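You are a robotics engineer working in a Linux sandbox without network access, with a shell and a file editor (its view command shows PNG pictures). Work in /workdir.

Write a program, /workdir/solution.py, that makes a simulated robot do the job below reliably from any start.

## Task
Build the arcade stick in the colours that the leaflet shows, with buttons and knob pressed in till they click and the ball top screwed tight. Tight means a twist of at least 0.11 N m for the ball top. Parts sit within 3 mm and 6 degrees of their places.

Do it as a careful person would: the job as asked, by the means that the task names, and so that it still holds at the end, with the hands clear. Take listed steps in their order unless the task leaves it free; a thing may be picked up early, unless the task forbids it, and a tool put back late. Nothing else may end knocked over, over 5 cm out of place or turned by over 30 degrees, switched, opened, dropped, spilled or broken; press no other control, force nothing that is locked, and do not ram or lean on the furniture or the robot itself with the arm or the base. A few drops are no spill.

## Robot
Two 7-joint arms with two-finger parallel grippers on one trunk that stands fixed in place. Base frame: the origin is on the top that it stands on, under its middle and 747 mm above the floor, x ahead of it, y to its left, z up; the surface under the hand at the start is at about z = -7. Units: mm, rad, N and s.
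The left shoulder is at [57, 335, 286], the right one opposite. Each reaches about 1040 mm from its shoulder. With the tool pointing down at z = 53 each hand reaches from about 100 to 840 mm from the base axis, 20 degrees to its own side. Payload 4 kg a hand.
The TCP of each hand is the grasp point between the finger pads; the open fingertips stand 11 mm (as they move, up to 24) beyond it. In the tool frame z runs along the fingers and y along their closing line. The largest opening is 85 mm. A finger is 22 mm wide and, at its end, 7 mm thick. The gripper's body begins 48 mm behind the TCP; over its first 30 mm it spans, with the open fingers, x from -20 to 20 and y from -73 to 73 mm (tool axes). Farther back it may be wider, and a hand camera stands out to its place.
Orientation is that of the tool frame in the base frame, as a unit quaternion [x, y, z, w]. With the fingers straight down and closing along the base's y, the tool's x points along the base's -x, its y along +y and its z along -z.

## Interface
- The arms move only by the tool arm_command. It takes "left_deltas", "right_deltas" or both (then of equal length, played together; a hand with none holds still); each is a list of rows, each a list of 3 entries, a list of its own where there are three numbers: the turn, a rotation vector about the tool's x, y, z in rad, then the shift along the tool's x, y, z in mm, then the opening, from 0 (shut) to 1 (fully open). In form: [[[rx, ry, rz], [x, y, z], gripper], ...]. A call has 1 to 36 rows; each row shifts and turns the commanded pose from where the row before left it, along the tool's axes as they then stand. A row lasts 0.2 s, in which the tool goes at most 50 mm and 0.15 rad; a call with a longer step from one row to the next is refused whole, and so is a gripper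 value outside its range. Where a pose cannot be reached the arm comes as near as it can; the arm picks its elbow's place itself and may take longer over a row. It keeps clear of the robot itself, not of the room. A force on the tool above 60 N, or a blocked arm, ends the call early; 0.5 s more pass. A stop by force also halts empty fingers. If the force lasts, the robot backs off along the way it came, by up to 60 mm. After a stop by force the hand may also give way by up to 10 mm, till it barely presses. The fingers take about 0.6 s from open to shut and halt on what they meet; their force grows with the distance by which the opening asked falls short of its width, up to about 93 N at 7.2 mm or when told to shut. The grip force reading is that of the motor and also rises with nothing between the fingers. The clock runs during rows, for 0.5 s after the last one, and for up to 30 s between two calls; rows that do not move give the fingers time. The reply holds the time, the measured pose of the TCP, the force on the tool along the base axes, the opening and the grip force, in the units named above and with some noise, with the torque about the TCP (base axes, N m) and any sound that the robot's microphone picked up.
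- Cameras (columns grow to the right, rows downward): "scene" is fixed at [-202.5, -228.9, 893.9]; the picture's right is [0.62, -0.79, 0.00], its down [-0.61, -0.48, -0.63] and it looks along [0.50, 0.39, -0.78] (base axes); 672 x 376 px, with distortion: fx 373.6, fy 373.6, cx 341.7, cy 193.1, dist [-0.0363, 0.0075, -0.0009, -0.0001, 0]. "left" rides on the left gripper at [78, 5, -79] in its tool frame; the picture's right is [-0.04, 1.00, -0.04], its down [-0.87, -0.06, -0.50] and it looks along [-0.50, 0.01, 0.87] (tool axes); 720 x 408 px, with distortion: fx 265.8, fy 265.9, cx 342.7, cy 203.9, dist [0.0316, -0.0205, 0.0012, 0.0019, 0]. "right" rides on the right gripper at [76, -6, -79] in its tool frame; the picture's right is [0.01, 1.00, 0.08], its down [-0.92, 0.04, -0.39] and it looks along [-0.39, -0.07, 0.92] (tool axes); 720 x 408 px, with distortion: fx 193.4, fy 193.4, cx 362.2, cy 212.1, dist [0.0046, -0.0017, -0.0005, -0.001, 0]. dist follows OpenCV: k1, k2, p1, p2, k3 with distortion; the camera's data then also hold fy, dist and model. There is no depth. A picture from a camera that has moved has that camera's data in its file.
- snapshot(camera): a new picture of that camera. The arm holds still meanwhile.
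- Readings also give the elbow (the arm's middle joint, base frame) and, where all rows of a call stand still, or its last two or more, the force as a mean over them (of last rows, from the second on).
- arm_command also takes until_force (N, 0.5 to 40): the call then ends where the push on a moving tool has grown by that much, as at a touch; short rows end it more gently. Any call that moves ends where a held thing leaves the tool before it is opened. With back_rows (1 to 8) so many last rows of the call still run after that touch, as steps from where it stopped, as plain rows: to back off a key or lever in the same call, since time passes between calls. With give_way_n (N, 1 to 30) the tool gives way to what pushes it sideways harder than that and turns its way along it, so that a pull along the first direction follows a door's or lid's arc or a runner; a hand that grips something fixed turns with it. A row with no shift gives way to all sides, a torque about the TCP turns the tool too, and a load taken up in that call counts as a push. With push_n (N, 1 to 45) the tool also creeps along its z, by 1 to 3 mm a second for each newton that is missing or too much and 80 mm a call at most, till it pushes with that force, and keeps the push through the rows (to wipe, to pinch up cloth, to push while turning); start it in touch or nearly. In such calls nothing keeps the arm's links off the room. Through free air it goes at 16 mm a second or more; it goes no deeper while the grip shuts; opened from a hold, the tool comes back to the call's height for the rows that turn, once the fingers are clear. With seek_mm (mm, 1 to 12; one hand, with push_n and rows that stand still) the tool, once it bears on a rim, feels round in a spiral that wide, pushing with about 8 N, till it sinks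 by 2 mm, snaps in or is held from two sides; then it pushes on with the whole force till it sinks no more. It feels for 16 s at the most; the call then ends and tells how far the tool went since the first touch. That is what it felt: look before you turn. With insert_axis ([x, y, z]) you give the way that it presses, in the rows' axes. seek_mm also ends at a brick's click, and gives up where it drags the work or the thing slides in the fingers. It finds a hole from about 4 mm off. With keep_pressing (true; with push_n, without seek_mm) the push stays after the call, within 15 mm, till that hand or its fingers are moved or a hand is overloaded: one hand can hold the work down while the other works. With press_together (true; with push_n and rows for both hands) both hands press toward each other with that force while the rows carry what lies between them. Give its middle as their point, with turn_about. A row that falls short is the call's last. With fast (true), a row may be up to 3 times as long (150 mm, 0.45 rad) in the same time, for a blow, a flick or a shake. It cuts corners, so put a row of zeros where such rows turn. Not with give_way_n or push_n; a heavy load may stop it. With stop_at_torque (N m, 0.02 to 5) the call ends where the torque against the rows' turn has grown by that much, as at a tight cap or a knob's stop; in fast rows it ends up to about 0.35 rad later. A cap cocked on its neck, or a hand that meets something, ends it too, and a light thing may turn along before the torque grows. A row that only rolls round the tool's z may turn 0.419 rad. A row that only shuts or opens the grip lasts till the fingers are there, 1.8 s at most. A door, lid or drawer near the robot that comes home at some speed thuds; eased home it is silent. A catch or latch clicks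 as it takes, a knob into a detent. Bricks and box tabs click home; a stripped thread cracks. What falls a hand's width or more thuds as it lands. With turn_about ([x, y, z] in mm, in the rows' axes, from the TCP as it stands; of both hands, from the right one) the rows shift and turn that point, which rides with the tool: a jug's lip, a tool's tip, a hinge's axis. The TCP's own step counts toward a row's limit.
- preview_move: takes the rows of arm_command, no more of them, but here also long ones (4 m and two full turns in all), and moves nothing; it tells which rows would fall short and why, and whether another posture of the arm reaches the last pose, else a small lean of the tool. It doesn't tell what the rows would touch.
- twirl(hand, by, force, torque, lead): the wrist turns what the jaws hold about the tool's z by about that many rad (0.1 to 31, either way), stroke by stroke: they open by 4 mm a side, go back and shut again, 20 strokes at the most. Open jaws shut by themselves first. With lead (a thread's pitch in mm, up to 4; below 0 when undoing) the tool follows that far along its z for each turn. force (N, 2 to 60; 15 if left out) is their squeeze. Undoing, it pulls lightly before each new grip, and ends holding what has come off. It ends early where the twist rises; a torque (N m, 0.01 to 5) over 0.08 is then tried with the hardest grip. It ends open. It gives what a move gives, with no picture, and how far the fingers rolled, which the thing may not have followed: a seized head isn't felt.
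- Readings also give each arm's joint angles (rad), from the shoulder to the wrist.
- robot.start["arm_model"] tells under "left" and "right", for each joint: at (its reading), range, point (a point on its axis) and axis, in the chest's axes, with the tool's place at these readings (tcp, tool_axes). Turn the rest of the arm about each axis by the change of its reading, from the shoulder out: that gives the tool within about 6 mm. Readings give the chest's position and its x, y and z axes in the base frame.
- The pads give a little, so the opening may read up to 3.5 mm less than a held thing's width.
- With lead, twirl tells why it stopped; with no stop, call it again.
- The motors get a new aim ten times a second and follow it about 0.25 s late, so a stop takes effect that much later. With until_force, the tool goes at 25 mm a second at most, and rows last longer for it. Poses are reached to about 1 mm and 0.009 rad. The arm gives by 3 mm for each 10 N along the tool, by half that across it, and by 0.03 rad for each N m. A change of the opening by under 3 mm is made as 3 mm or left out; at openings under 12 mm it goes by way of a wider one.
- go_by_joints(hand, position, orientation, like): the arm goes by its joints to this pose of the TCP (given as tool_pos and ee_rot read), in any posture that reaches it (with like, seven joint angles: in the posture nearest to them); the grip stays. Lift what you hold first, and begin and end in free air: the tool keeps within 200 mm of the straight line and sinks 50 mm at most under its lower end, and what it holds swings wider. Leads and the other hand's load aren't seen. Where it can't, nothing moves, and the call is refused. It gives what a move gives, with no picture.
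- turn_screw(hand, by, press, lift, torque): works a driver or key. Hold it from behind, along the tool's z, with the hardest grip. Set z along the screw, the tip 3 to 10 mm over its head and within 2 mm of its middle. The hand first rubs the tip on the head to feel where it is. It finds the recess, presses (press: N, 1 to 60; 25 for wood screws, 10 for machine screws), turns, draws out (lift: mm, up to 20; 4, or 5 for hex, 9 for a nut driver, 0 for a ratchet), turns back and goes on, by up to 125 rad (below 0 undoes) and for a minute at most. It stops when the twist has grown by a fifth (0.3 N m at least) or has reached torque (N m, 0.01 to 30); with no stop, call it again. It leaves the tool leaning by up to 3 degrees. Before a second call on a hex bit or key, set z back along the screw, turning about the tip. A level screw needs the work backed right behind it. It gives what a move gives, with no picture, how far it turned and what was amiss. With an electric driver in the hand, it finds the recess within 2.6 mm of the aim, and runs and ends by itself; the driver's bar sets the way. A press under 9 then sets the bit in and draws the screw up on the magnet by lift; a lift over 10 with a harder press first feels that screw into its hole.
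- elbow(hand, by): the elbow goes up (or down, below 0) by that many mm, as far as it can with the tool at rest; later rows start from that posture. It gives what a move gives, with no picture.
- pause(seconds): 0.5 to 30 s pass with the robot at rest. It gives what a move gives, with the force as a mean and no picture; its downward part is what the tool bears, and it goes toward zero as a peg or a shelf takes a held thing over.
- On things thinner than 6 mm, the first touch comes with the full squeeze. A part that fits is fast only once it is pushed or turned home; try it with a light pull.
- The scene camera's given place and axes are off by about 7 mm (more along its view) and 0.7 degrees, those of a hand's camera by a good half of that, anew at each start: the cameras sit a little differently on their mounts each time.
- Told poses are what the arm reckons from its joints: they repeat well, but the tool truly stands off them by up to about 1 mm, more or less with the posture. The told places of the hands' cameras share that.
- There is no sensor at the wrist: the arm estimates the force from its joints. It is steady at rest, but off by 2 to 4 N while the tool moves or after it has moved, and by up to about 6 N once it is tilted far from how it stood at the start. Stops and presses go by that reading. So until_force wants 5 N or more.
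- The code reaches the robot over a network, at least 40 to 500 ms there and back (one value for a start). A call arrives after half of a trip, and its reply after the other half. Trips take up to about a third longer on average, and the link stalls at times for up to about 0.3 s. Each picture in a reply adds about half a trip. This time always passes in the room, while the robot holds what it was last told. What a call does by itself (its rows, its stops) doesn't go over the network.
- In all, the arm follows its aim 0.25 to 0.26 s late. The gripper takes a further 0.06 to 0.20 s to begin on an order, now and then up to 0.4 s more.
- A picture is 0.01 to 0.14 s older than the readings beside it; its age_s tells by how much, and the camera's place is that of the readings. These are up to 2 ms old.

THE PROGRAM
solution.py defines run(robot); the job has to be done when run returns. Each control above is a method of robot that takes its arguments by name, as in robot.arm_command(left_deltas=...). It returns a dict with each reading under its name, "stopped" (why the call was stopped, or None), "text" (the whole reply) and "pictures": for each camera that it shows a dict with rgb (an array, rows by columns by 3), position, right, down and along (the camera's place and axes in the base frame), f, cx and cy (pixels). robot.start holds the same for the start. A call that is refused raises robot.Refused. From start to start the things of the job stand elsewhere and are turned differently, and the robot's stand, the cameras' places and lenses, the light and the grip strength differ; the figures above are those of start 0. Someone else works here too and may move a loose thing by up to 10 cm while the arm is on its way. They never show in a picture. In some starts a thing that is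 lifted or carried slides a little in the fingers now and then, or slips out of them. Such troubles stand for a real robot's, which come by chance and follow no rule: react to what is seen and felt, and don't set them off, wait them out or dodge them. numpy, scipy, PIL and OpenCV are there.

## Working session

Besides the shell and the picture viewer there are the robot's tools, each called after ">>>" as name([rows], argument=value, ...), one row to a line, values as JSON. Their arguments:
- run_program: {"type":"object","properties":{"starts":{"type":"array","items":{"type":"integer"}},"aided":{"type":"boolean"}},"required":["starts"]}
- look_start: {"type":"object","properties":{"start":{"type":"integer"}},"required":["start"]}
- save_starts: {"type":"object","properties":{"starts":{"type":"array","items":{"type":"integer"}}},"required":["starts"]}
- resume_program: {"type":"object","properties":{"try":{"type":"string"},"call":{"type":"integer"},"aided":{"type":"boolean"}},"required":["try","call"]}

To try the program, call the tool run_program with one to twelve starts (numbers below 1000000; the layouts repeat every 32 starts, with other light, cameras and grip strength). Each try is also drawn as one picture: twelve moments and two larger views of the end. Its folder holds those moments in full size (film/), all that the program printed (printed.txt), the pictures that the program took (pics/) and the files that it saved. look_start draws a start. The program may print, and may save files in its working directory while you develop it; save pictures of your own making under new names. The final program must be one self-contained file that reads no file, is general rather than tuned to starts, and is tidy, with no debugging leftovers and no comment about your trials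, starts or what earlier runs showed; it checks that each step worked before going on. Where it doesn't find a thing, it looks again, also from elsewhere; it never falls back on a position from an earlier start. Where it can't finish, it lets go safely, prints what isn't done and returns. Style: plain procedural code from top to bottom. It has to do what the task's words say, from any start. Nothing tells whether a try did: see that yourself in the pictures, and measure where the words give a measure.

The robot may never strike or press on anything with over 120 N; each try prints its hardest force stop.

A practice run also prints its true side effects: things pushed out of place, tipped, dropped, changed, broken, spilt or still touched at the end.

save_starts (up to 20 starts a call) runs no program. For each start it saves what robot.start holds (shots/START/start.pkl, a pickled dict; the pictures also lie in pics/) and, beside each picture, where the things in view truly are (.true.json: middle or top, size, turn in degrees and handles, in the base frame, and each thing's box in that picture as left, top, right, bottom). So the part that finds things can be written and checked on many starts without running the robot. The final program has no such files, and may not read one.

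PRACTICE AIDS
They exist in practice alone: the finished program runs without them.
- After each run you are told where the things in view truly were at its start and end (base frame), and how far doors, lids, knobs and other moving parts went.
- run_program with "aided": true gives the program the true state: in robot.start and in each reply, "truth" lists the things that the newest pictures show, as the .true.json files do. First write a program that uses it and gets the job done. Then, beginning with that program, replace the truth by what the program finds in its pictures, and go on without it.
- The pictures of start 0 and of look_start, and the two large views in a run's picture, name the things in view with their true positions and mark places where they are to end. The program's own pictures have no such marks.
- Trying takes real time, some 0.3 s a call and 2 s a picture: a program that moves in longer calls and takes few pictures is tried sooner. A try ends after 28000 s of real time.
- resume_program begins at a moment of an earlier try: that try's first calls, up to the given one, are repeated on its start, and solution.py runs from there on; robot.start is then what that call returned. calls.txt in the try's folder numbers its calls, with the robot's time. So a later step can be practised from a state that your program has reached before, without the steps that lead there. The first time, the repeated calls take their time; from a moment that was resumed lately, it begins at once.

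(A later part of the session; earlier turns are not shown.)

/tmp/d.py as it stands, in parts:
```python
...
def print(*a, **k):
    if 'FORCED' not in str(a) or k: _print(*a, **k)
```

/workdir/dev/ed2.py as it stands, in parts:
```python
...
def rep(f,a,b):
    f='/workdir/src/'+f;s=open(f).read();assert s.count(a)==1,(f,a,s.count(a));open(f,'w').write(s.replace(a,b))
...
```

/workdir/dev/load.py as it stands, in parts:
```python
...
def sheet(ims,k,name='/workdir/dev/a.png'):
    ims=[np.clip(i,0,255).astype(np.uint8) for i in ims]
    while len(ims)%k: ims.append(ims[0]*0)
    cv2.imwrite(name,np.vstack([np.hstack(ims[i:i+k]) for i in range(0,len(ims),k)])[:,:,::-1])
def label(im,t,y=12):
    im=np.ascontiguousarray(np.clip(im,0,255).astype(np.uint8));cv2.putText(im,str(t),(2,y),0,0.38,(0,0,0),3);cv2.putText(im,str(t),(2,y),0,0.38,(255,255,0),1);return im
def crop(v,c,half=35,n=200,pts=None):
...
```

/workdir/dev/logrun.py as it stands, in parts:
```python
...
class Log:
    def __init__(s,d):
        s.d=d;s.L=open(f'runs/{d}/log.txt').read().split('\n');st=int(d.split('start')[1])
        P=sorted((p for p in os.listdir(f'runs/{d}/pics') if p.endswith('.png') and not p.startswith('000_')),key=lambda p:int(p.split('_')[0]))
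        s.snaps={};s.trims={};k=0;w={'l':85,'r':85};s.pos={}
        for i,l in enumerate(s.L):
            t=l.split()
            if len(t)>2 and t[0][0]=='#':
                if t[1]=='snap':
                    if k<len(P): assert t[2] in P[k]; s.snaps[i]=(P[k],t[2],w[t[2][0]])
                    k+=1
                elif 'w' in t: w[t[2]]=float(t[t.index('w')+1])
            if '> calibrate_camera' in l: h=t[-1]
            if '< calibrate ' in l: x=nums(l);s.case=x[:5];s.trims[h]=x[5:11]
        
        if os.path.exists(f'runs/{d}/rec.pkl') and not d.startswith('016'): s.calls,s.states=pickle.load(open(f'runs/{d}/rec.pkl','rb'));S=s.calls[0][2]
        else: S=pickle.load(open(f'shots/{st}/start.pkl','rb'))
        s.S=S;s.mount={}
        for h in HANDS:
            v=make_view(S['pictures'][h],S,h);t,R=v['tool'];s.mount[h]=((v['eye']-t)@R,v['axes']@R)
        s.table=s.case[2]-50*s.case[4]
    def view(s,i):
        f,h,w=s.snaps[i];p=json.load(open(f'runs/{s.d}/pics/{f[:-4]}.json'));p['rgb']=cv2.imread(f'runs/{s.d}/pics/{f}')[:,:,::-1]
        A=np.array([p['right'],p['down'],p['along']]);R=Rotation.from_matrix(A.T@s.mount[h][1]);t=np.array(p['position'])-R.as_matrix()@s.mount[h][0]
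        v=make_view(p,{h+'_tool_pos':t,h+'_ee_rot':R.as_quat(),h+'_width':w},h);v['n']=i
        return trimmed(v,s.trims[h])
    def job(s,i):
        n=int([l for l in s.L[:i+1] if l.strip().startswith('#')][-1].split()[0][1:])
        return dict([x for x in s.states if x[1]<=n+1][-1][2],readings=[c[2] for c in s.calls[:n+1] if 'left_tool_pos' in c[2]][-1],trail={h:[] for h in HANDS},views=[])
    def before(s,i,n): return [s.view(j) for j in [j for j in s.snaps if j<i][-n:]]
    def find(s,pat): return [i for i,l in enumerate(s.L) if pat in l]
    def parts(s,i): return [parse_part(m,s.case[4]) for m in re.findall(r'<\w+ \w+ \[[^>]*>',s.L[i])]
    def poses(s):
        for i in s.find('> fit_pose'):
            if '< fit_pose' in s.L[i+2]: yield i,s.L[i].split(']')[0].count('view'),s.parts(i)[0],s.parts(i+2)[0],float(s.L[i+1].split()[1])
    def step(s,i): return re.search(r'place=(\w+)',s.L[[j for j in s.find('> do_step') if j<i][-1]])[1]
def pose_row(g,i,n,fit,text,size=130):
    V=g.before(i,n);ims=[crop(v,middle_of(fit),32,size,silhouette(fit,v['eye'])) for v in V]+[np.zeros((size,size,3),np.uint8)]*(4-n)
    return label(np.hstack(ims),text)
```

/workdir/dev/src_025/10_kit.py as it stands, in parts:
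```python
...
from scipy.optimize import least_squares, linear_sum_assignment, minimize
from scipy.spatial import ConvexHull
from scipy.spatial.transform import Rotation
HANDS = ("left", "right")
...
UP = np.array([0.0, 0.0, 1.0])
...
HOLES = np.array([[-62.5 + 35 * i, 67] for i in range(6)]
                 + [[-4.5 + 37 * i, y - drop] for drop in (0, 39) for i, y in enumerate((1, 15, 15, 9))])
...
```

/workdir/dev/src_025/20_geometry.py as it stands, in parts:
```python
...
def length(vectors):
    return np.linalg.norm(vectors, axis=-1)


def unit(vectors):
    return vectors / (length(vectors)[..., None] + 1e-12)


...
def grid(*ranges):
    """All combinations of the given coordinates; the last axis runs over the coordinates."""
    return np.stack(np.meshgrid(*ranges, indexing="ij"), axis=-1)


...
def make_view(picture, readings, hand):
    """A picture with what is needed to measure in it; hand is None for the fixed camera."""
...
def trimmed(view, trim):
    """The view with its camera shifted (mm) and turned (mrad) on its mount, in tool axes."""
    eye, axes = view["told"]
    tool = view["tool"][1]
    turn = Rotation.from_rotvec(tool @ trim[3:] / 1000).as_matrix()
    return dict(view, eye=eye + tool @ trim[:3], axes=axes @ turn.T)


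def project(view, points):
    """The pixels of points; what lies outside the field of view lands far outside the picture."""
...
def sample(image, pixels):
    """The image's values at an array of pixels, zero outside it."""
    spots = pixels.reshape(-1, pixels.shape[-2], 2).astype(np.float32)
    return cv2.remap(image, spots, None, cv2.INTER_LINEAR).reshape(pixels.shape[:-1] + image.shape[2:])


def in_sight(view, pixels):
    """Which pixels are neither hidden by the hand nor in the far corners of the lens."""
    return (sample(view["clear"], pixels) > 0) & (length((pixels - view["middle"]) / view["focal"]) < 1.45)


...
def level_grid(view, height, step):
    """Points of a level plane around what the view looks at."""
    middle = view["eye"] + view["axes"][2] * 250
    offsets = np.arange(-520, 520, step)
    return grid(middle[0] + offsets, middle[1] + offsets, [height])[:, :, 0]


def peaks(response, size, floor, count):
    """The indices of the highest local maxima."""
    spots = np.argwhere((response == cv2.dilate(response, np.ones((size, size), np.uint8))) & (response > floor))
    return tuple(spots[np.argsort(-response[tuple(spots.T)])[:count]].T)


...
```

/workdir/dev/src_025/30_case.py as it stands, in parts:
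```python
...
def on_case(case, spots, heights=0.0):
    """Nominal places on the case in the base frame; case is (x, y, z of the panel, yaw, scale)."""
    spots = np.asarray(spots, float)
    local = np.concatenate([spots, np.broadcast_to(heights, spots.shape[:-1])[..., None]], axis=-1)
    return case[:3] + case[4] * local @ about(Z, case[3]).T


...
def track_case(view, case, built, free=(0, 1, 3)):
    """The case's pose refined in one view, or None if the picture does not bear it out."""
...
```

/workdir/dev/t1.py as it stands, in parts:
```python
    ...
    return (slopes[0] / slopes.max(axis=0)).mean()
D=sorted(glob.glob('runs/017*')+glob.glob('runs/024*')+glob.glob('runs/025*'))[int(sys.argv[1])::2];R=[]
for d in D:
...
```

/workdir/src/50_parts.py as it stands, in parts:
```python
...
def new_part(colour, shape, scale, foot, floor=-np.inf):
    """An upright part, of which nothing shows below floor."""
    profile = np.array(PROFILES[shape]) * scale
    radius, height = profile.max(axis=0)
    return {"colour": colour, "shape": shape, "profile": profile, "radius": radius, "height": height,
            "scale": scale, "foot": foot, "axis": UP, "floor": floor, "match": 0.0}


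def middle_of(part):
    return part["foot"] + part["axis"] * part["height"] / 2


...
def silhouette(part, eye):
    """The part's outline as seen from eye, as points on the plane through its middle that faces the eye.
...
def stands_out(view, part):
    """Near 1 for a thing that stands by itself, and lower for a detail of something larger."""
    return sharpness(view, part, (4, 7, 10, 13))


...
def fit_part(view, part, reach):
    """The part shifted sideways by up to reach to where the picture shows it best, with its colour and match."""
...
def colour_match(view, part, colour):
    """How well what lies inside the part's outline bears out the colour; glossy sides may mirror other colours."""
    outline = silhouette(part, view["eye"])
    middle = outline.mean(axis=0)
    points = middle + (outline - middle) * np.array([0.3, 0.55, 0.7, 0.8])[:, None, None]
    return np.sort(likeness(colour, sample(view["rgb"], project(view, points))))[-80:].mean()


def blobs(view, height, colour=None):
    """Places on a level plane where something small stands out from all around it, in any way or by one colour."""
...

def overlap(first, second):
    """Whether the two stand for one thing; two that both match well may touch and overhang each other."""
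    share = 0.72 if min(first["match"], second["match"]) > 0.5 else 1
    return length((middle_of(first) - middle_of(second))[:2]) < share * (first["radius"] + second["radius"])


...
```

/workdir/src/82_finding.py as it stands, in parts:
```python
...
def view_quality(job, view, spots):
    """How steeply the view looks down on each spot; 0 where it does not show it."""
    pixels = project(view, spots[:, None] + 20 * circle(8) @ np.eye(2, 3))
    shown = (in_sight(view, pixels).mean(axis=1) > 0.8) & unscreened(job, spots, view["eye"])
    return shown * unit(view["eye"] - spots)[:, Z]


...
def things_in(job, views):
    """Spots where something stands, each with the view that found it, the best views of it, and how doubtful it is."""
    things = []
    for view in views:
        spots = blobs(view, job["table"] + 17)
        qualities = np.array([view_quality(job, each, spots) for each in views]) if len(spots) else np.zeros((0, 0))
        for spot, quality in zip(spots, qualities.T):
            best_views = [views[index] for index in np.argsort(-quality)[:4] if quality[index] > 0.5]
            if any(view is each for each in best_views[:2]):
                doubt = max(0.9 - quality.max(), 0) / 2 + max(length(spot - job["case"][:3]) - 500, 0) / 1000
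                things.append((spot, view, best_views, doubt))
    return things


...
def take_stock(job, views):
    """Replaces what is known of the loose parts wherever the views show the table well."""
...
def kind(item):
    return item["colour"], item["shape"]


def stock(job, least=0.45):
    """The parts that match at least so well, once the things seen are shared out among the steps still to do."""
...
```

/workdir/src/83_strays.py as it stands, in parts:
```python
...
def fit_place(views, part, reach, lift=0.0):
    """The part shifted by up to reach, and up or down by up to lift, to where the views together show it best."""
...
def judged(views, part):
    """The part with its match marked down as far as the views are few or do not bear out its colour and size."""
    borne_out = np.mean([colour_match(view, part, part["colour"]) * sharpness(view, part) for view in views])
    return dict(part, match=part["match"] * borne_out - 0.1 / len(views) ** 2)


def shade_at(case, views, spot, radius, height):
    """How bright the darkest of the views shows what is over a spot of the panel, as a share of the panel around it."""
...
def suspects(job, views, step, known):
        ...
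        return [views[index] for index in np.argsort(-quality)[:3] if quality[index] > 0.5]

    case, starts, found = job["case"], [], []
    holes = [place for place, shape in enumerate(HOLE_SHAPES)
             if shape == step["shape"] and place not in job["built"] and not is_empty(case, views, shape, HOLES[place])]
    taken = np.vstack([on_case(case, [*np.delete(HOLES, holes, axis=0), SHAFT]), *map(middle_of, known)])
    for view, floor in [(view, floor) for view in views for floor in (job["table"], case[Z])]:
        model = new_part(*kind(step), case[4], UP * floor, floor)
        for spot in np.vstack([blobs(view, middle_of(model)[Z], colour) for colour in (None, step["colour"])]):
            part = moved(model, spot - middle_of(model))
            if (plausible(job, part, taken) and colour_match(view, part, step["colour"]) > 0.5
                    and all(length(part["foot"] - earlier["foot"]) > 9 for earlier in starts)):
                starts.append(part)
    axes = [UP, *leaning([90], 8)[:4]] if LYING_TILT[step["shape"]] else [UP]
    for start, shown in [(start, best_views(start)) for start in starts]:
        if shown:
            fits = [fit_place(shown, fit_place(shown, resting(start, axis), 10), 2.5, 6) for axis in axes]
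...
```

```bash
cd /workdir; cp -r src dev/src_026; python3 dev/sum.py 026; awk '/do_step .place=2 /{f=1} f{print NR-1": "$0}' runs/026_start260/log.txt | grep -v "go_by.*  $\|snap\|follow_case\|park\|close_views\|> fit_pose\|> susp\|arm_c\|survey\|take_stock" | cut -c1-230 | head -70
```

```text
== start256 cal [0.2, 0.26, 0.25, 0.42] real 1264 cpu 47 MB 466 tight ['T']
== start259 cal [0.17, 0.17, 0.23, 0.24] real 1783 cpu 290 MB 405 tight ['T']
   13 yellow large 859:S(0.39 t0 z0) 
== start260 cal [0.25, 0.27, 0.17, 0.19] real 1659 cpu 542 MB 479 tight []
   2 black small [left  (left hand): held thing ] 
   4 black small 597:S(0.29 t44 z0) [no arm can get there] 
== start261 cal [0.17, 0.16, 0.22, 0.2] real 1193 cpu 46 MB 506 tight ['T']
== start262 cal [0.17, 0.2, 0.2, 0.26] real 1220 cpu 57 MB 493 tight ['T']
   10 blue large [fingers not close on part] 484:S(0.90 t0 z0) 
== start265 cal [0.17, 0.32, 0.14, 0.16] real 1279 cpu 48 MB 492 tight ['T']
== start268 cal [0.15, 0.16, 0.14, 0.16] real 1230 cpu 74 MB 479 tight ['T']
   0 orange small [fingers not close on part] 139:S(0.55 t0 z0) 
== start272 cal [0.26, 0.46, 0.18, 0.18] real 1399 cpu 146 MB 451 tight ['T']
   5 orange small 313:S(0.66 t0 z0) 
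   ball pink ball 732:S(0.73 t0 z-1) 
== start275 cal [0.12, 0.12, 0.17, 0.17] real 1258 cpu 62 MB 508 tight ['T']
   2 black small [fingers not close on part] 200:S(0.93 t0 z0) 
== start278 cal [0.13, 0.13, 0.21, 0.29] real 1682 cpu 121 MB 483 tight ['T']
   0 orange small [fingers not close on part] 136:S(0.63 t0 z0) 
   3 black small [left  (left hand): held thing ] 308:S(0.72 t83 z0) D 364:S(0.85 t0 z0) 
   knob grey knob [left  (left hand): held thing ] 550:S(0.77 t0 z47) 
== start280 cal [0.16, 0.17, 0.25, 0.51] real 1357 cpu 47 MB 411 tight ['T']
== start281 cal [0.34, 0.6, 0.21, 0.28] real 1342 cpu 56 MB 330 tight ['T']
   knob grey knob [left  (left hand): held thing ] 346:S(0.90 t0 z0) 
154: > do_step {place=2 colour=black shape=small}
155:   > bring {place=2 colour=black shape=small} [<black small [ 527.28 -473.8  -1.73] 0.93>, <black small [201.76 102.92 -1.73] 0.92>, <black small [ 143.52 -379.04  -1.73] 0.90>]
157:     > pick {hand=left cost=1.20 pitch=0.00 heading=-1.26 part=<black small [201.76 102.92 -1.73] 0.92> width=27.93 shallow=0.00 sighted=True}
163:     > put_in left {place=2 colour=black shape=small} 0.00
164:       #109 go_by l  [344.5, -49.8, 145.3] F [0.9, 0.3, -0.7] w 21.2 T -0.12 t 249.8  stopped (left hand): the held thing left the tool
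165:       !! put_in Setback('the left arm stopped on its way: stopped (left hand): the held thing left the tool; the commanded pose is now the measured one')
166:     !! bring Setback('the left arm stopped on its way: stopped (left hand): the held thing left the tool; the commanded pose is now the measured one')
167:   > back_off 
171:   > search {place=2 colour=black shape=small}
186:     < suspects [<black small [522.4  53.62 18.24] 0.25 tilt 90 az 90>]
207:     < suspects [<black small [315.59 -85.85 49.99] 0.41>, <black small [214.78 35.25 51.99] 0.35>, <black small [ 315.66 -153.81  67.96] 0.33 tilt 90 az 0>, <black small [526.22 -70.76 16.24] 0.22 tilt 90 az 90>]
221:     JUDGED 0.18
222:     < fit_pose <black small [323.99 -85.5  72.49] 0.35 tilt 180 az -180>
236:     JUDGED 0.07
237:     < fit_pose <black small [222.71 19.5  62.65] 0.16 tilt 135 az 100>
285:     < suspects [<black small [ 522.61 -128.54  4.27] 0.23>]
295:     JUDGED 0.29
296:     < fit_pose <black small [ 516.62 -131.99  13.41] 0.37 tilt 56 az 0>
344:     < suspects [<black small [ 530.34 -114.47  -3.73] 0.24>, <black small [513.23 -58.26 18.24] 0.21 tilt 90 az 0>]
349:   > bring {place=2 colour=black shape=small} [<black small [ 526.57 -472.97  -1.73] 0.91>, <black small [ 142.87 -378.8  -1.73] 0.93>]
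354:     > pick {hand=right cost=1.83 pitch=0.00 heading=-0.99 part=<black small [ 526.57 -472.97  -1.73] 0.91> width=27.93 shallow=0.00 sighted=True}
360:     > put_in right {place=2 colour=black shape=small} 0.00
365:       > insert right {place=2 colour=black shape=small}
369:       < insert True
372:   < bring True
373:   > press_home {place=2 colour=black shape=small}
382: > do_step {place=3 colour=black shape=small}
383:   > bring {place=3 colour=black shape=small} [<black small [ 142.87 -378.8  -1.73] 0.93>]
385:     > pick {hand=right cost=1.39 pitch=0.84 heading=2.92 part=<black small [ 142.87 -378.8  -1.73] 0.93> width=27.93 shallow=0.00 sighted=True}
391:     > put_in right {place=3 colour=black shape=small} 0.84
392:    !refused go_by_joints it found no way there; nothing moved
397:       > insert right {place=3 colour=black shape=small}
400:       < insert True
403:   < bring True
404:   > press_home {place=3 colour=black shape=small}
414: > do_step {place=4 colour=black shape=small}
415:   > search {place=4 colour=black shape=small}
417:     < suspects [<black small [ 527.2 -473.5  -3.73] 0.96>, <black small [ 142.65 -379.   -1.73] 0.96>, <black small [516.66 -58.5  16.24] 0.26 tilt 90 az 0>]
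431:     JUDGED -0.01
432:     < fit_pose <black small [ 518.8 -481.9  29.5] 0.04 tilt 180 az -180>
451:     JUDGED 0.01
452:     < fit_pose <black small [ 121.5 -368.2  12.49] 0.13 tilt 119 az 0>
471:     < suspects [<black small [315.42 -85.79 49.99] 0.41>, <black small [518.24 -57.63  6.24] 0.25 tilt 90 az 0>, <black small [ 399.15 -128.94  69.96] 0.21 tilt 90 az 45>]
485:     JUDGED 0.17
486:     < fit_pose <black small [323.82 -86.14 72.02] 0.34 tilt 180 az -180>
536:     < suspects [<black small [ 522.98 -128.5   4.27] 0.22>, <black small [525.96 -71.98 16.24] 0.21 tilt 90 az 90>]
542:     JUDGED 0.35
543:     < fit_pose <black small [ 534.34 -123.83  5.49] 0.50 tilt 44 az -120>
592:     < suspects [<black small [ 550.18 -123.57  14.24] 0.31 tilt 90 az 90>, <black small [525.8 -70.44 16.24] 0.21 tilt 90 az 90>]
597:   < search <black small [ 534.34 -123.83  5.49] 0.29 tilt 44 az -120>
598:   > bring {place=4 colour=black shape=small} [<black small [ 534.34 -123.83  5.49] 0.29 tilt 44 az -120>]
599:     !! bring Setback('no arm can get there')
600:   > back_off 
604:   > search {place=4 colour=black shape=small}
606:     < suspects [<black small [517.  -57.92 16.24] 0.28 tilt 90 az 0>]
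627:     < suspects [<black small [313.6 -86.49 51.99] 0.42>, <black small [ 314.31 -153.36  67.96] 0.30 tilt 90 az 0>, <black small [ 312.79 -119.67  67.96] 0.30 tilt 90 az 0>, <black small [526.45 -70.83 16.24] 0.21 tilt 90 az 9
641:     JUDGED 0.14
642:     < fit_pose <black small [320.41 -91.49 71.09] 0.28 tilt 150 az 50>
657:     JUDGED 0.08
658:     < fit_pose <black small [ 314.95 -155.3  58.43] 0.14 tilt 44 az -30>
706:     < suspects [<black small [525.67 -71.21 14.24] 0.21 tilt 90 az 90>, <black small [ 522.89 -127.06  4.27] 0.20>]
714:     JUDGED 0.25
715:     < fit_pose <black small [ 518.85 -132.31  8.61] 0.42 tilt 56 az 0>
763:     < suspects [<black small [ 530.06 -115.11  -5.73] 0.24>, <black small [525.78 -70.48 16.24] 0.20 tilt 90 az 90>]
768:   > back_off 
772:   > search {place=4 colour=black shape=small}
774:     < suspects [<black small [517.53 -58.8  14.24] 0.29 tilt 90 az 0>, <black small [ 526.41 -135.48  16.24] 0.20 tilt 90 az 90>]
797:     < suspects [<black small [314.85 -85.95 49.99] 0.42>, <black small [ 313.52 -119.22  67.96] 0.31 tilt 90 az 0>, <black small [ 327.97 -153.45  53.99] 0.26>, <black small [526.56 -70.38 16.24] 0.22 tilt 90 az 90>]
810:     JUDGED 0.16
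811:     < fit_pose <black small [320.56 -92.3  70.16] 0.31 tilt 150 az 50>
```

View /workdir/runs/026_start260/film.png

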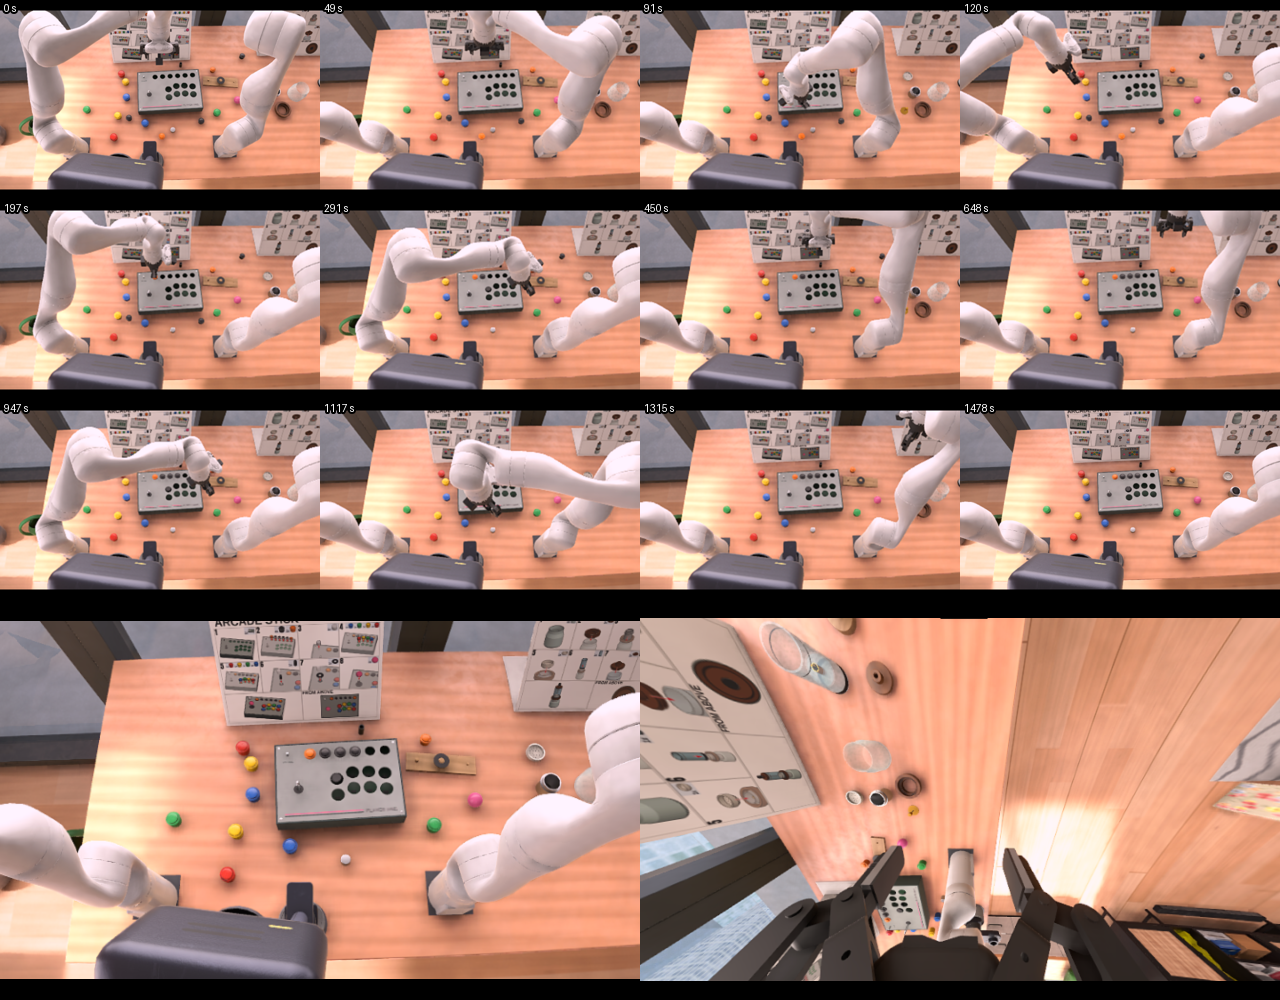

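```bash
cd /workdir && cat > dev/t2.py <<'EOF'
exec(open('dev/load.py').read()); exec(open('dev/logrun.py').read())
g=Log('026_start260');job=g.job(300);case=job['case'];c=on_case(case,HOLES[6]);print(case,c,g.table)
V=[g.view(j) for j in g.snaps if 171<j<240 or 470<j<490]
V=sorted([v for v in V if in_sight(v,project(v,c[None]))[0]],key=lambda v:length(v['eye']-c))[:12]
sheet([label(crop(v,c,35,200),'%d el %d'%(v['n'],np.degrees(np.arcsin(unit(v['eye']-c)[2])))) for v in V],6)
EOF
python3 dev/t2.py
```

```text
[325.78 -87.42  49.99  -1.52   1.03] [326.58 -82.72  49.99] -1.509999999999998
```

View /workdir/dev/a.png

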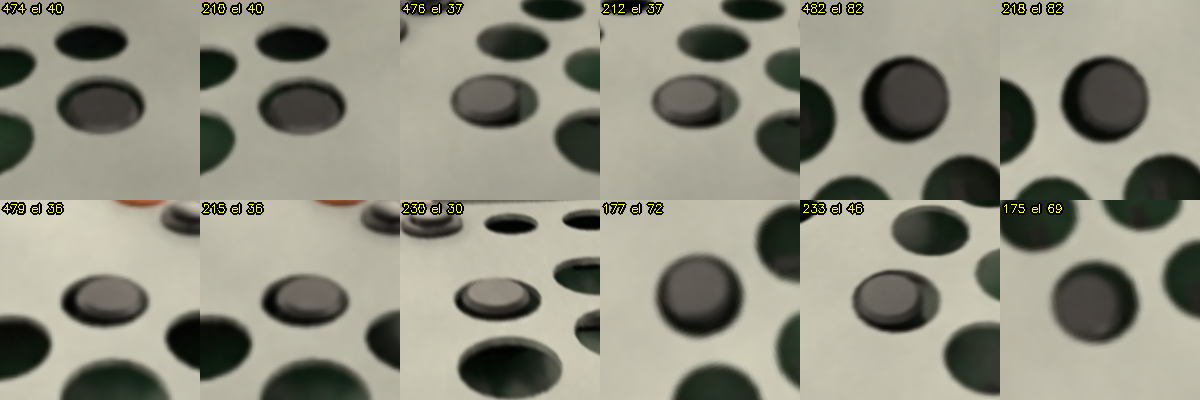

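```bash
cd /workdir && cat > dev/t2.py <<'EOF'
exec(open('dev/load.py').read()); exec(open('dev/logrun.py').read())
rows=[]
for d,i in (('026_start259',859),('026_start272',313),('026_start272',732)):
    g=Log(d);p=g.parts(i)[0];job=g.job(g.find('> do_step')[0])
    V=[trimmed(make_view(g.S['pictures'][h],g.S,h),g.trims[h]) for h in HANDS]+[g.view(j) for j in g.snaps if j<g.find('> calibrate_camera')[0]]
    q=np.array([view_quality(job,w,middle_of(p)[None])[0] for w in V]);print(d,p['foot'],q.round(2),[(x['colour'],x['shape'],round(float(x['match']),2)) for x in job['parts'] if overlap(x,p)])
    B=[V[j] for j in np.argsort(-q)[:4]]
    for w in B[:2]:
        b=blobs(w,job['table']+17);f=fit_part(w,p,5);o=silhouette(f,w['eye']);rgb=sample(w['rgb'],project(w,o*.5+.5*o.mean(0)))
        print('   blob',length((b-p['foot'])[:,:2]).min().round(),'match %.2f col %.2f alone %.2f'%(f['match'],colour_match(w,f,p['colour']),stands_out(w,f)),cv2.cvtColor(rgb.mean(0).reshape(1,1,3),cv2.COLOR_RGB2HSV))
    rows.append(np.hstack([label(crop(w,middle_of(p),45,150,silhouette(p,w['eye'])),w['hand']) for w in B]))
    k=[x for x in g.poses() if length(x[3]['foot']-p['foot'])<1][0];rows.append(pose_row(g,k[0],k[1],p,k[4],150))
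sheet(rows,2)
EOF
python3 dev/t2.py
```

```text
026_start259 [ 303.8  -202.21   -7.11] [0.   0.94 0.   0.   0.   0.   0.75 0.73 0.9  0.98 0.   0.88] [('yellow', 'large', 0.38)]
   blob 26.0 match 0.86 col 1.00 alone 0.96 [[[ 57.18   0.49 234.59]]]
   blob 37.0 match 0.68 col 1.00 alone 0.96 [[[ 56.44   0.47 231.44]]]
026_start272 [ 312.72 -271.21   -0.56] [0.   0.99 0.   0.65 0.   0.   0.69 0.66 0.93 0.84 0.85 0.94] [('orange', 'small', 0.37)]
   blob 13.0 match 0.60 col 1.00 alone 0.84 [[[ 31.34   0.48 216.76]]]
   blob 8.0 match 0.68 col 1.00 alone 0.94 [[[ 27.44   0.77 160.76]]]
026_start272 [ 461.76 -425.45   -2.09] [0.   0.93 0.   0.   0.   0.   0.   0.86 0.   1.   0.79 0.  ] []
   blob 24.0 match 0.79 col 1.00 alone 0.93 [[[333.11   0.38 233.87]]]
   blob 28.0 match 0.68 col 0.98 alone 0.93 [[[337.14   0.43 215.96]]]
```

View /workdir/dev/a.png

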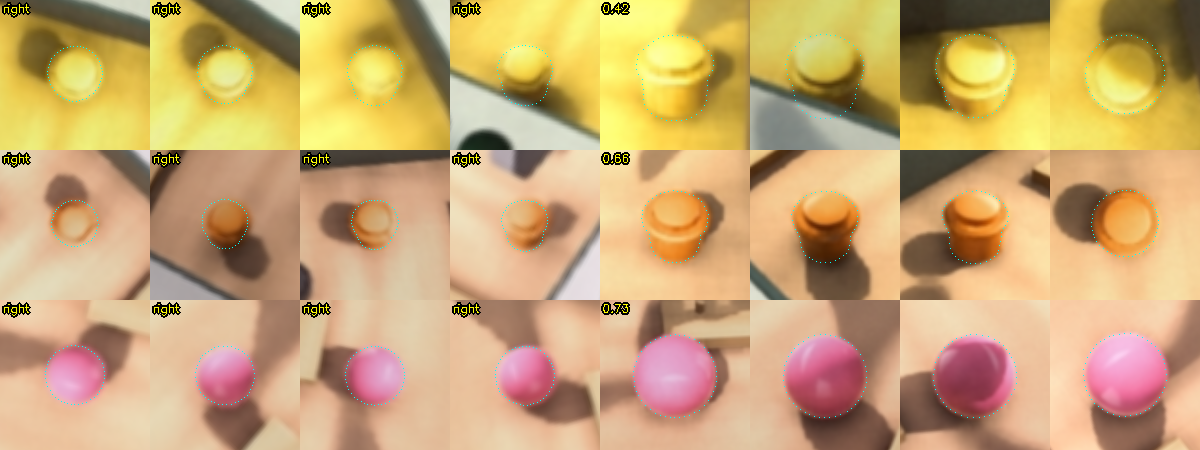

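```bash
cd /workdir && cat > dev/e.py <<'EOF'
exec(open('dev/ed2.py').read())
rep('50_parts.py','''def overlap(first''','''def round_spots(view, height):
    """Places on a level plane around which edges run in a circle of a part's size, be they ever so faint."""
    plane = level_grid(view, height, 2.0)
    pixels = project(view, plane)
    down, across = np.gradient(sample(view["rgb"], pixels), axis=(0, 1))
    grain = ((down + 1j * across) ** 2).sum(axis=-1) / ((down ** 2 + across ** 2).sum(axis=-1) + 60)
    offsets = grid(np.arange(-20, 21, 2), np.arange(-20, 21, 2)) @ [1, 1j]
    response = np.zeros(grain.shape, np.float32)
    for radius in (11, 13, 15, 17):
        ring = np.maximum(1 - abs(abs(offsets) - radius) / 2, 0) * np.exp(-2j * np.angle(offsets))
        response = np.maximum(response, np.float32(fftconvolve(grain, ring / abs(ring).sum(), "same").real))
    response *= in_sight(view, pixels) & (unit(view["eye"] - plane)[..., Z] > 0.7)
    return plane[peaks(response, 11, 0.5, 80)]


def overlap(first''')
rep('10_kit.py','from scipy.spatial import ConvexHull','from scipy.signal import fftconvolve\nfrom scipy.spatial import ConvexHull')
EOF
python3 dev/e.py; cat > dev/t2.py <<'EOF'
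exec(open('dev/load.py').read()); exec(open('dev/logrun.py').read())
for d,i in (('026_start259',859),('026_start272',313),('026_start272',732),('025_start205',523)):
    g=Log(d);p=g.parts(i)[0];job=g.job(g.find('> do_step')[0])
    V=[trimmed(make_view(g.S['pictures'][h],g.S,h),g.trims[h]) for h in HANDS]+[g.view(j) for j in g.snaps if j<g.find('> calibrate_camera')[0]]
    q=np.array([view_quality(job,w,middle_of(p)[None])[0] for w in V])
    for w in [V[j] for j in np.argsort(-q)[:2]]:
        t=time.time();r=round_spots(w,job['table']+19);t=time.time()-t;b=blobs(w,job['table']+17)
        print(d,len(b),len(r),'blob',length((b-p['foot'])[:,:2]).min().round(),'round',length((r-p['foot'])[:,:2]).min().round(),round(t,2))
EOF
python3 dev/t2.py
```

```text
026_start259 83 25 blob 26.0 round 3.0 0.16
026_start259 105 21 blob 37.0 round 2.0 0.08
026_start272 120 32 blob 13.0 round 3.0 0.08
026_start272 87 32 blob 8.0 round 3.0 0.08
026_start272 113 20 blob 24.0 round 2.0 0.08
026_start272 120 32 blob 28.0 round 2.0 0.08
025_start205 105 31 blob 1.0 round 1.0 0.08
025_start205 97 25 blob 4.0 round 2.0 0.08
```

```bash
cd /workdir && cat > dev/e.py <<'EOF'
exec(open('dev/ed2.py').read())
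rep('50_parts.py','''def overlap(first''','''def likely_spots(view, height, colours=(None,)):
    """Places on a level plane where a part may be."""
    spots = round_spots(view, height)
    for colour in colours:
        more = blobs(view, height, colour)
        spots = np.vstack([spots, more[(length(more[:, None] - spots) > 9).all(axis=1)]])
    return spots


def overlap(first''')
rep('82_finding.py','spots = blobs(view, job["table"] + 17)','spots = likely_spots(view, job["table"] + 17)')
rep('83_strays.py','''np.vstack([blobs(view, middle_of(model)[Z], colour) for colour in (None, step["colour"])])''','''likely_spots(view, middle_of(model)[Z], (None, step["colour"]))''')
EOF
grep -c "def likely_spots" src/50_parts.py; grep -q "def likely_spots" src/50_parts.py || python3 dev/e.py; dev/build.sh
cat > dev/stocktest.py <<'EOF'
exec(open('dev/load.py').read()); exec(open('dev/logrun.py').read())
D=sorted(glob.glob('runs/017*')+glob.glob('runs/02[456]*'))[int(sys.argv[1])::2]
for d in D:
    g=Log(d[5:]);job=g.job(g.find('> do_step')[0]);old=stock(job)
    V=[trimmed(make_view(g.S['pictures'][h],g.S,h),g.trims[h]) for h in HANDS]+[g.view(j) for j in g.snaps if j<g.find('> calibrate_camera')[0]]
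    job.update(parts=[],racks=[],built=[]);t=time.time();take_stock(job,V);S=stock(job)
    F=sorted([p for p in job['parts'] if not any(overlap(p,s) for s in S)],key=match_of)[-1:]
    f=lambda p:'%s-%s(%d,%d)%.2f'%(p['colour'],p['shape'],*p['foot'][:2],p['match'])
    print(d[5:],len(old),len(S),'%ds'%(time.time()-t),'low',f(min(S,key=match_of)),'false',*map(f,F),'diff',[f(p) for p in S if not any(kind(o)==kind(p) and length(o['foot']-p['foot'])<5 for o in old)],flush=True)
EOF
(python3 dev/stocktest.py 0 > dev/o0.txt 2>&1 & python3 dev/stocktest.py 1 > dev/o1.txt 2>&1; wait); cat dev/o0.txt dev/o1.txt | sed 's/_start/ /; s/diff \[\]//'
```

```text
0
1882 solution.py
017 103 18 18 15s low orange-small(147,-274)0.69 false black-sleeve(461,-280)0.41 
017 129 18 18 12s low pink-ball(175,-370)0.69 false yellow-large(160,-601)0.63 
017 145 17 18 11s low orange-small(157,115)0.78 false yellow-large(225,-186)0.48 diff ['grey-knob(31,247)0.85']
017 148 18 18 17s low orange-small(142,-217)0.60 false black-washer(330,-532)0.39 
017 154 18 18 12s low orange-small(135,-211)0.69 false black-sleeve(752,-401)0.53 
017 97 18 18 10s low green-large(532,139)0.77 false yellow-large(160,-600)0.47 
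024 40 18 18 12s low green-large(463,-68)0.72 false black-washer(387,-498)0.56 
024 45 18 18 11s low orange-small(159,208)0.76 false black-sleeve(32,-379)0.50 
024 48 18 18 12s low orange-small(142,-51)0.74 false black-sleeve(42,-379)0.57 
024 51 18 18 16s low orange-small(444,-261)0.73 false black-sleeve(33,-378)0.54 
024 54 17 17 11s low orange-small(223,-276)0.63 false yellow-large(298,-533)0.52 
025 200 18 18 11s low orange-small(197,-307)0.75 false yellow-large(295,-493)0.45 
025 203 18 18 12s low yellow-large(466,-71)0.70 false black-small(306,166)0.54 
025 206 18 18 11s low green-large(287,286)0.73 false yellow-large(200,-463)0.42 
025 210 18 18 12s low orange-small(489,-302)0.74 false black-washer(427,-575)0.51 
025 215 18 18 12s low orange-small(26,-253)0.71 false black-sleeve(40,379)0.40 
025 221 18 18 15s low orange-small(144,93)0.73 false black-sleeve(-158,36)0.53 
026 256 18 18 13s low orange-small(488,36)0.75 false black-washer(362,-263)0.50 
026 260 18 18 14s low orange-small(447,-310)0.73 false yellow-large(231,-544)0.52 
026 262 18 18 14s low orange-small(480,76)0.63 false grey-knob(415,-605)0.47 
026 268 18 18 18s low orange-small(287,-240)0.57 false black-sleeve(22,-287)0.42 
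026 275 18 18 14s low orange-small(455,-130)0.71 false black-small(681,462)0.49 
026 280 18 18 15s low pink-ball(164,-311)0.70 false grey-knob(439,-553)0.44 
017 111 18 18 13s low orange-small(448,137)0.70 false black-washer(338,-77)0.59 
017 143 18 18 9s low yellow-large(83,647)0.81 false yellow-large(203,-49)0.52 
017 146 18 18 10s low orange-small(490,-303)0.80 false black-sleeve(365,614)0.49 
017 149 18 18 11s low yellow-large(204,121)0.78 false black-small(489,0)0.44 
017 155 18 18 15s low pink-ball(207,-508)0.66 false orange-small(-92,36)0.51 
017 98 18 18 11s low orange-small(202,-377)0.76 false black-washer(-166,-5)0.44 
024 42 18 18 17s low orange-small(76,-180)0.57 false black-washer(398,-502)0.57 
024 46 18 18 12s low yellow-large(380,413)0.77 false black-sleeve(36,377)0.51 
024 50 18 18 11s low orange-small(489,-303)0.71 false black-sleeve(43,381)0.47 
024 53 18 18 14s low yellow-large(204,121)0.73 false black-washer(398,-395)0.71 
024 56 18 18 13s low orange-small(132,-173)0.75 false yellow-large(293,-567)0.55 
025 202 18 18 11s low orange-small(77,-179)0.75 false black-sleeve(35,-380)0.49 
025 205 17 18 14s low orange-small(159,208)0.59 false orange-small(276,-283)0.49 diff ['grey-knob(471,220)0.65']
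025 209 18 18 10s low orange-small(419,237)0.71 false yellow-large(224,-185)0.50 
025 213 18 18 11s low yellow-large(203,120)0.67 false black-washer(396,-395)0.67 
025 220 18 18 11s low orange-small(299,213)0.59 false black-sleeve(-176,36)0.47 
025 223 18 18 11s low orange-small(259,-203)0.75 false black-sleeve(333,639)0.45 
026 259 17 18 17s low yellow-large(484,424)0.49 false black-small(30,-377)0.51 diff ['yellow-large(305,-203)0.65']
026 261 18 18 10s low black-small(28,-252)0.74 false black-washer(364,-516)0.59 
026 265 18 18 12s low red-large(188,-184)0.65 false black-washer(441,-549)0.51 
026 272 16 18 18s low orange-small(310,-271)0.66 false black-washer(370,-531)0.67 diff ['orange-small(310,-271)0.66', 'pink-ball(461,-424)0.71']
026 278 18 18 15s low black-small(392,-236)0.69 false black-sleeve(32,378)0.50 
026 281 18 18 11s low orange-small(359,-204)0.76 false black-sleeve(46,380)0.48 
```

```bash
cd /workdir && cat dev/exp_drop.py; cat > dev/t2.py <<'EOF'
exec(open('dev/load.py').read()); exec(open('dev/logrun.py').read())
def cap(case,place,colour='black',depth=-22.5):
    p=new_part(colour,'small',case[4],on_case(case,HOLES[place],depth),case[Z]);r=p['profile'][-2,0]
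    return dict(p,profile=np.minimum(p['profile'],[r,np.inf]),radius=r)
ims=[]
for d,sets in (('026_start260',[(221,4),(186,3),(207,4)]),('016_start4',[(1772,4),(2065,4)])):
    g=Log(d)
    for i,n in sets:
        V=g.before(i,n);case=g.case
        for v in V:
            c=track_case(v,case,[]);case=case if c is None else c
        out=[]
        for place in range(6,14):
            p=cap(case,place);W=[v for v in V if in_sight(v,project(v,p['foot'][None]))[0] and unit(v['eye']-p['foot'])[2]>.5]
            if not W: continue
            f=fit_place(W,fit_place(W,p,3.5),1,1.5*(n==4));j=judged(W,f)
            out.append('%d: sh%.2f m%.2f j%.2f'%(place,shade_at(case,W,HOLES[place],3,1),f['match'],j['match']))
            if shade_at(case,W,HOLES[place],3,1)>.21 and len(ims)<24: print('   ',place,(f['foot']-p['foot']).round(1));ims+=[crop(v,f['foot']+UP*23,22,150,silhouette(f,v['eye'])) for v in W]
        print(d,i,' | '.join(out))
sheet(ims,8)
EOF
python3 dev/t2.py
```

```text
_put_in = put_in; _DROPPED = set(); LIMIT = 2900
DROP_AT = globals().get('DROP_AT', (4, 'knob', 8, 'sleeve', 'washer', 'ball'))
def put_in(job, hand, step, pitch):
    if step['place'] in DROP_AT and step['place'] not in _DROPPED:
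        _DROPPED.add(step['place']); rng = np.random.default_rng(int(abs(job['case'][0]) * 1000) + len(_DROPPED))
        ways = ways_to_place(job, hand, in_hand(job, hand), step, pitches=[pitch])
        if ways:
            goal = min(ways, key=lambda w: w['cost'])['joints']
            for _ in range(30):
                f = min(rng.uniform(0.05, 1.35), 1); q = joints_of(job, hand) * (1 - f) + goal * f
                if f == 1 or step['shape'] not in ('small', 'knob') or length((on_case(job['case'], HOLES[6:]) - arm_frames(hand, q)[2])[:, :2]).min() > 90: break
            travel(job, hand, q)
            d = unit((arm_frames(hand, goal)[2] - job['aim'][hand][0]) * [1, 1, 0]) * 24 if f < .9 else np.r_[rng.normal(0, 3, 2), 0]
            o = job['opening'][hand]; shift(job, hand, d, opening=job['readings'][hand + '_width'] + 4, step=12.1); set_fingers(job, hand, o)
            raise Setback('FORCED DROP')
    return _put_in(job, hand, step, pitch)
_print = print
def print(*a, **k):
    if 'FORCED' not in str(a) or k: _print(*a, **k)
    6 [2.9 1.  1.5]
026_start260 221 6: sh0.38 m0.75 j0.36 | 7: sh0.19 m0.41 j0.26 | 8: sh0.11 m0.54 j0.33 | 9: sh0.10 m0.41 j0.24 | 10: sh0.06 m0.45 j0.26 | 11: sh0.15 m0.40 j0.25 | 12: sh0.17 m0.44 j0.25 | 13: sh0.06 m0.45 j0.30
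    6 [ 4.2 -3.2  0. ]
026_start260 186 6: sh0.36 m0.52 j0.27 | 7: sh0.19 m0.40 j0.24 | 8: sh0.17 m0.39 j0.22 | 9: sh0.07 m0.44 j0.26 | 10: sh0.19 m0.41 j0.25 | 11: sh0.20 m0.41 j0.26 | 12: sh0.19 m0.42 j0.25 | 13: sh0.08 m0.45 j0.28
    6 [ 4.5  1.9 -1.5]
    8 [-4.   4.2 -1.5]
026_start260 207 6: sh0.35 m0.60 j0.23 | 7: sh0.16 m0.32 j0.19 | 8: sh0.24 m0.43 j0.27 | 9: sh0.10 m0.37 j0.22 | 10: sh0.07 m0.37 j0.21 | 11: sh0.17 m0.39 j0.23 | 12: sh0.18 m0.43 j0.27 | 13: sh0.15 m0.35 j0.21
    12 [-1.8 -3.8  1.5]
016_start4 1772 6: sh0.09 m0.53 j0.32 | 7: sh0.08 m0.46 j0.26 | 8: sh0.07 m0.43 j0.27 | 9: sh0.05 m0.50 j0.29 | 10: sh0.04 m0.56 j0.37 | 11: sh0.14 m0.50 j0.31 | 12: sh0.36 m0.68 j0.33 | 13: sh0.05 m0.52 j0.34
    12 [-2.1 -4.2  1.5]
016_start4 2065 6: sh0.05 m0.39 j0.25 | 7: sh0.07 m0.42 j0.26 | 8: sh0.12 m0.44 j0.27 | 9: sh0.03 m0.51 j0.31 | 10: sh0.04 m0.47 j0.27 | 11: sh0.16 m0.42 j0.28 | 12: sh0.35 m0.70 j0.33 | 13: sh0.04 m0.44 j0.25
```

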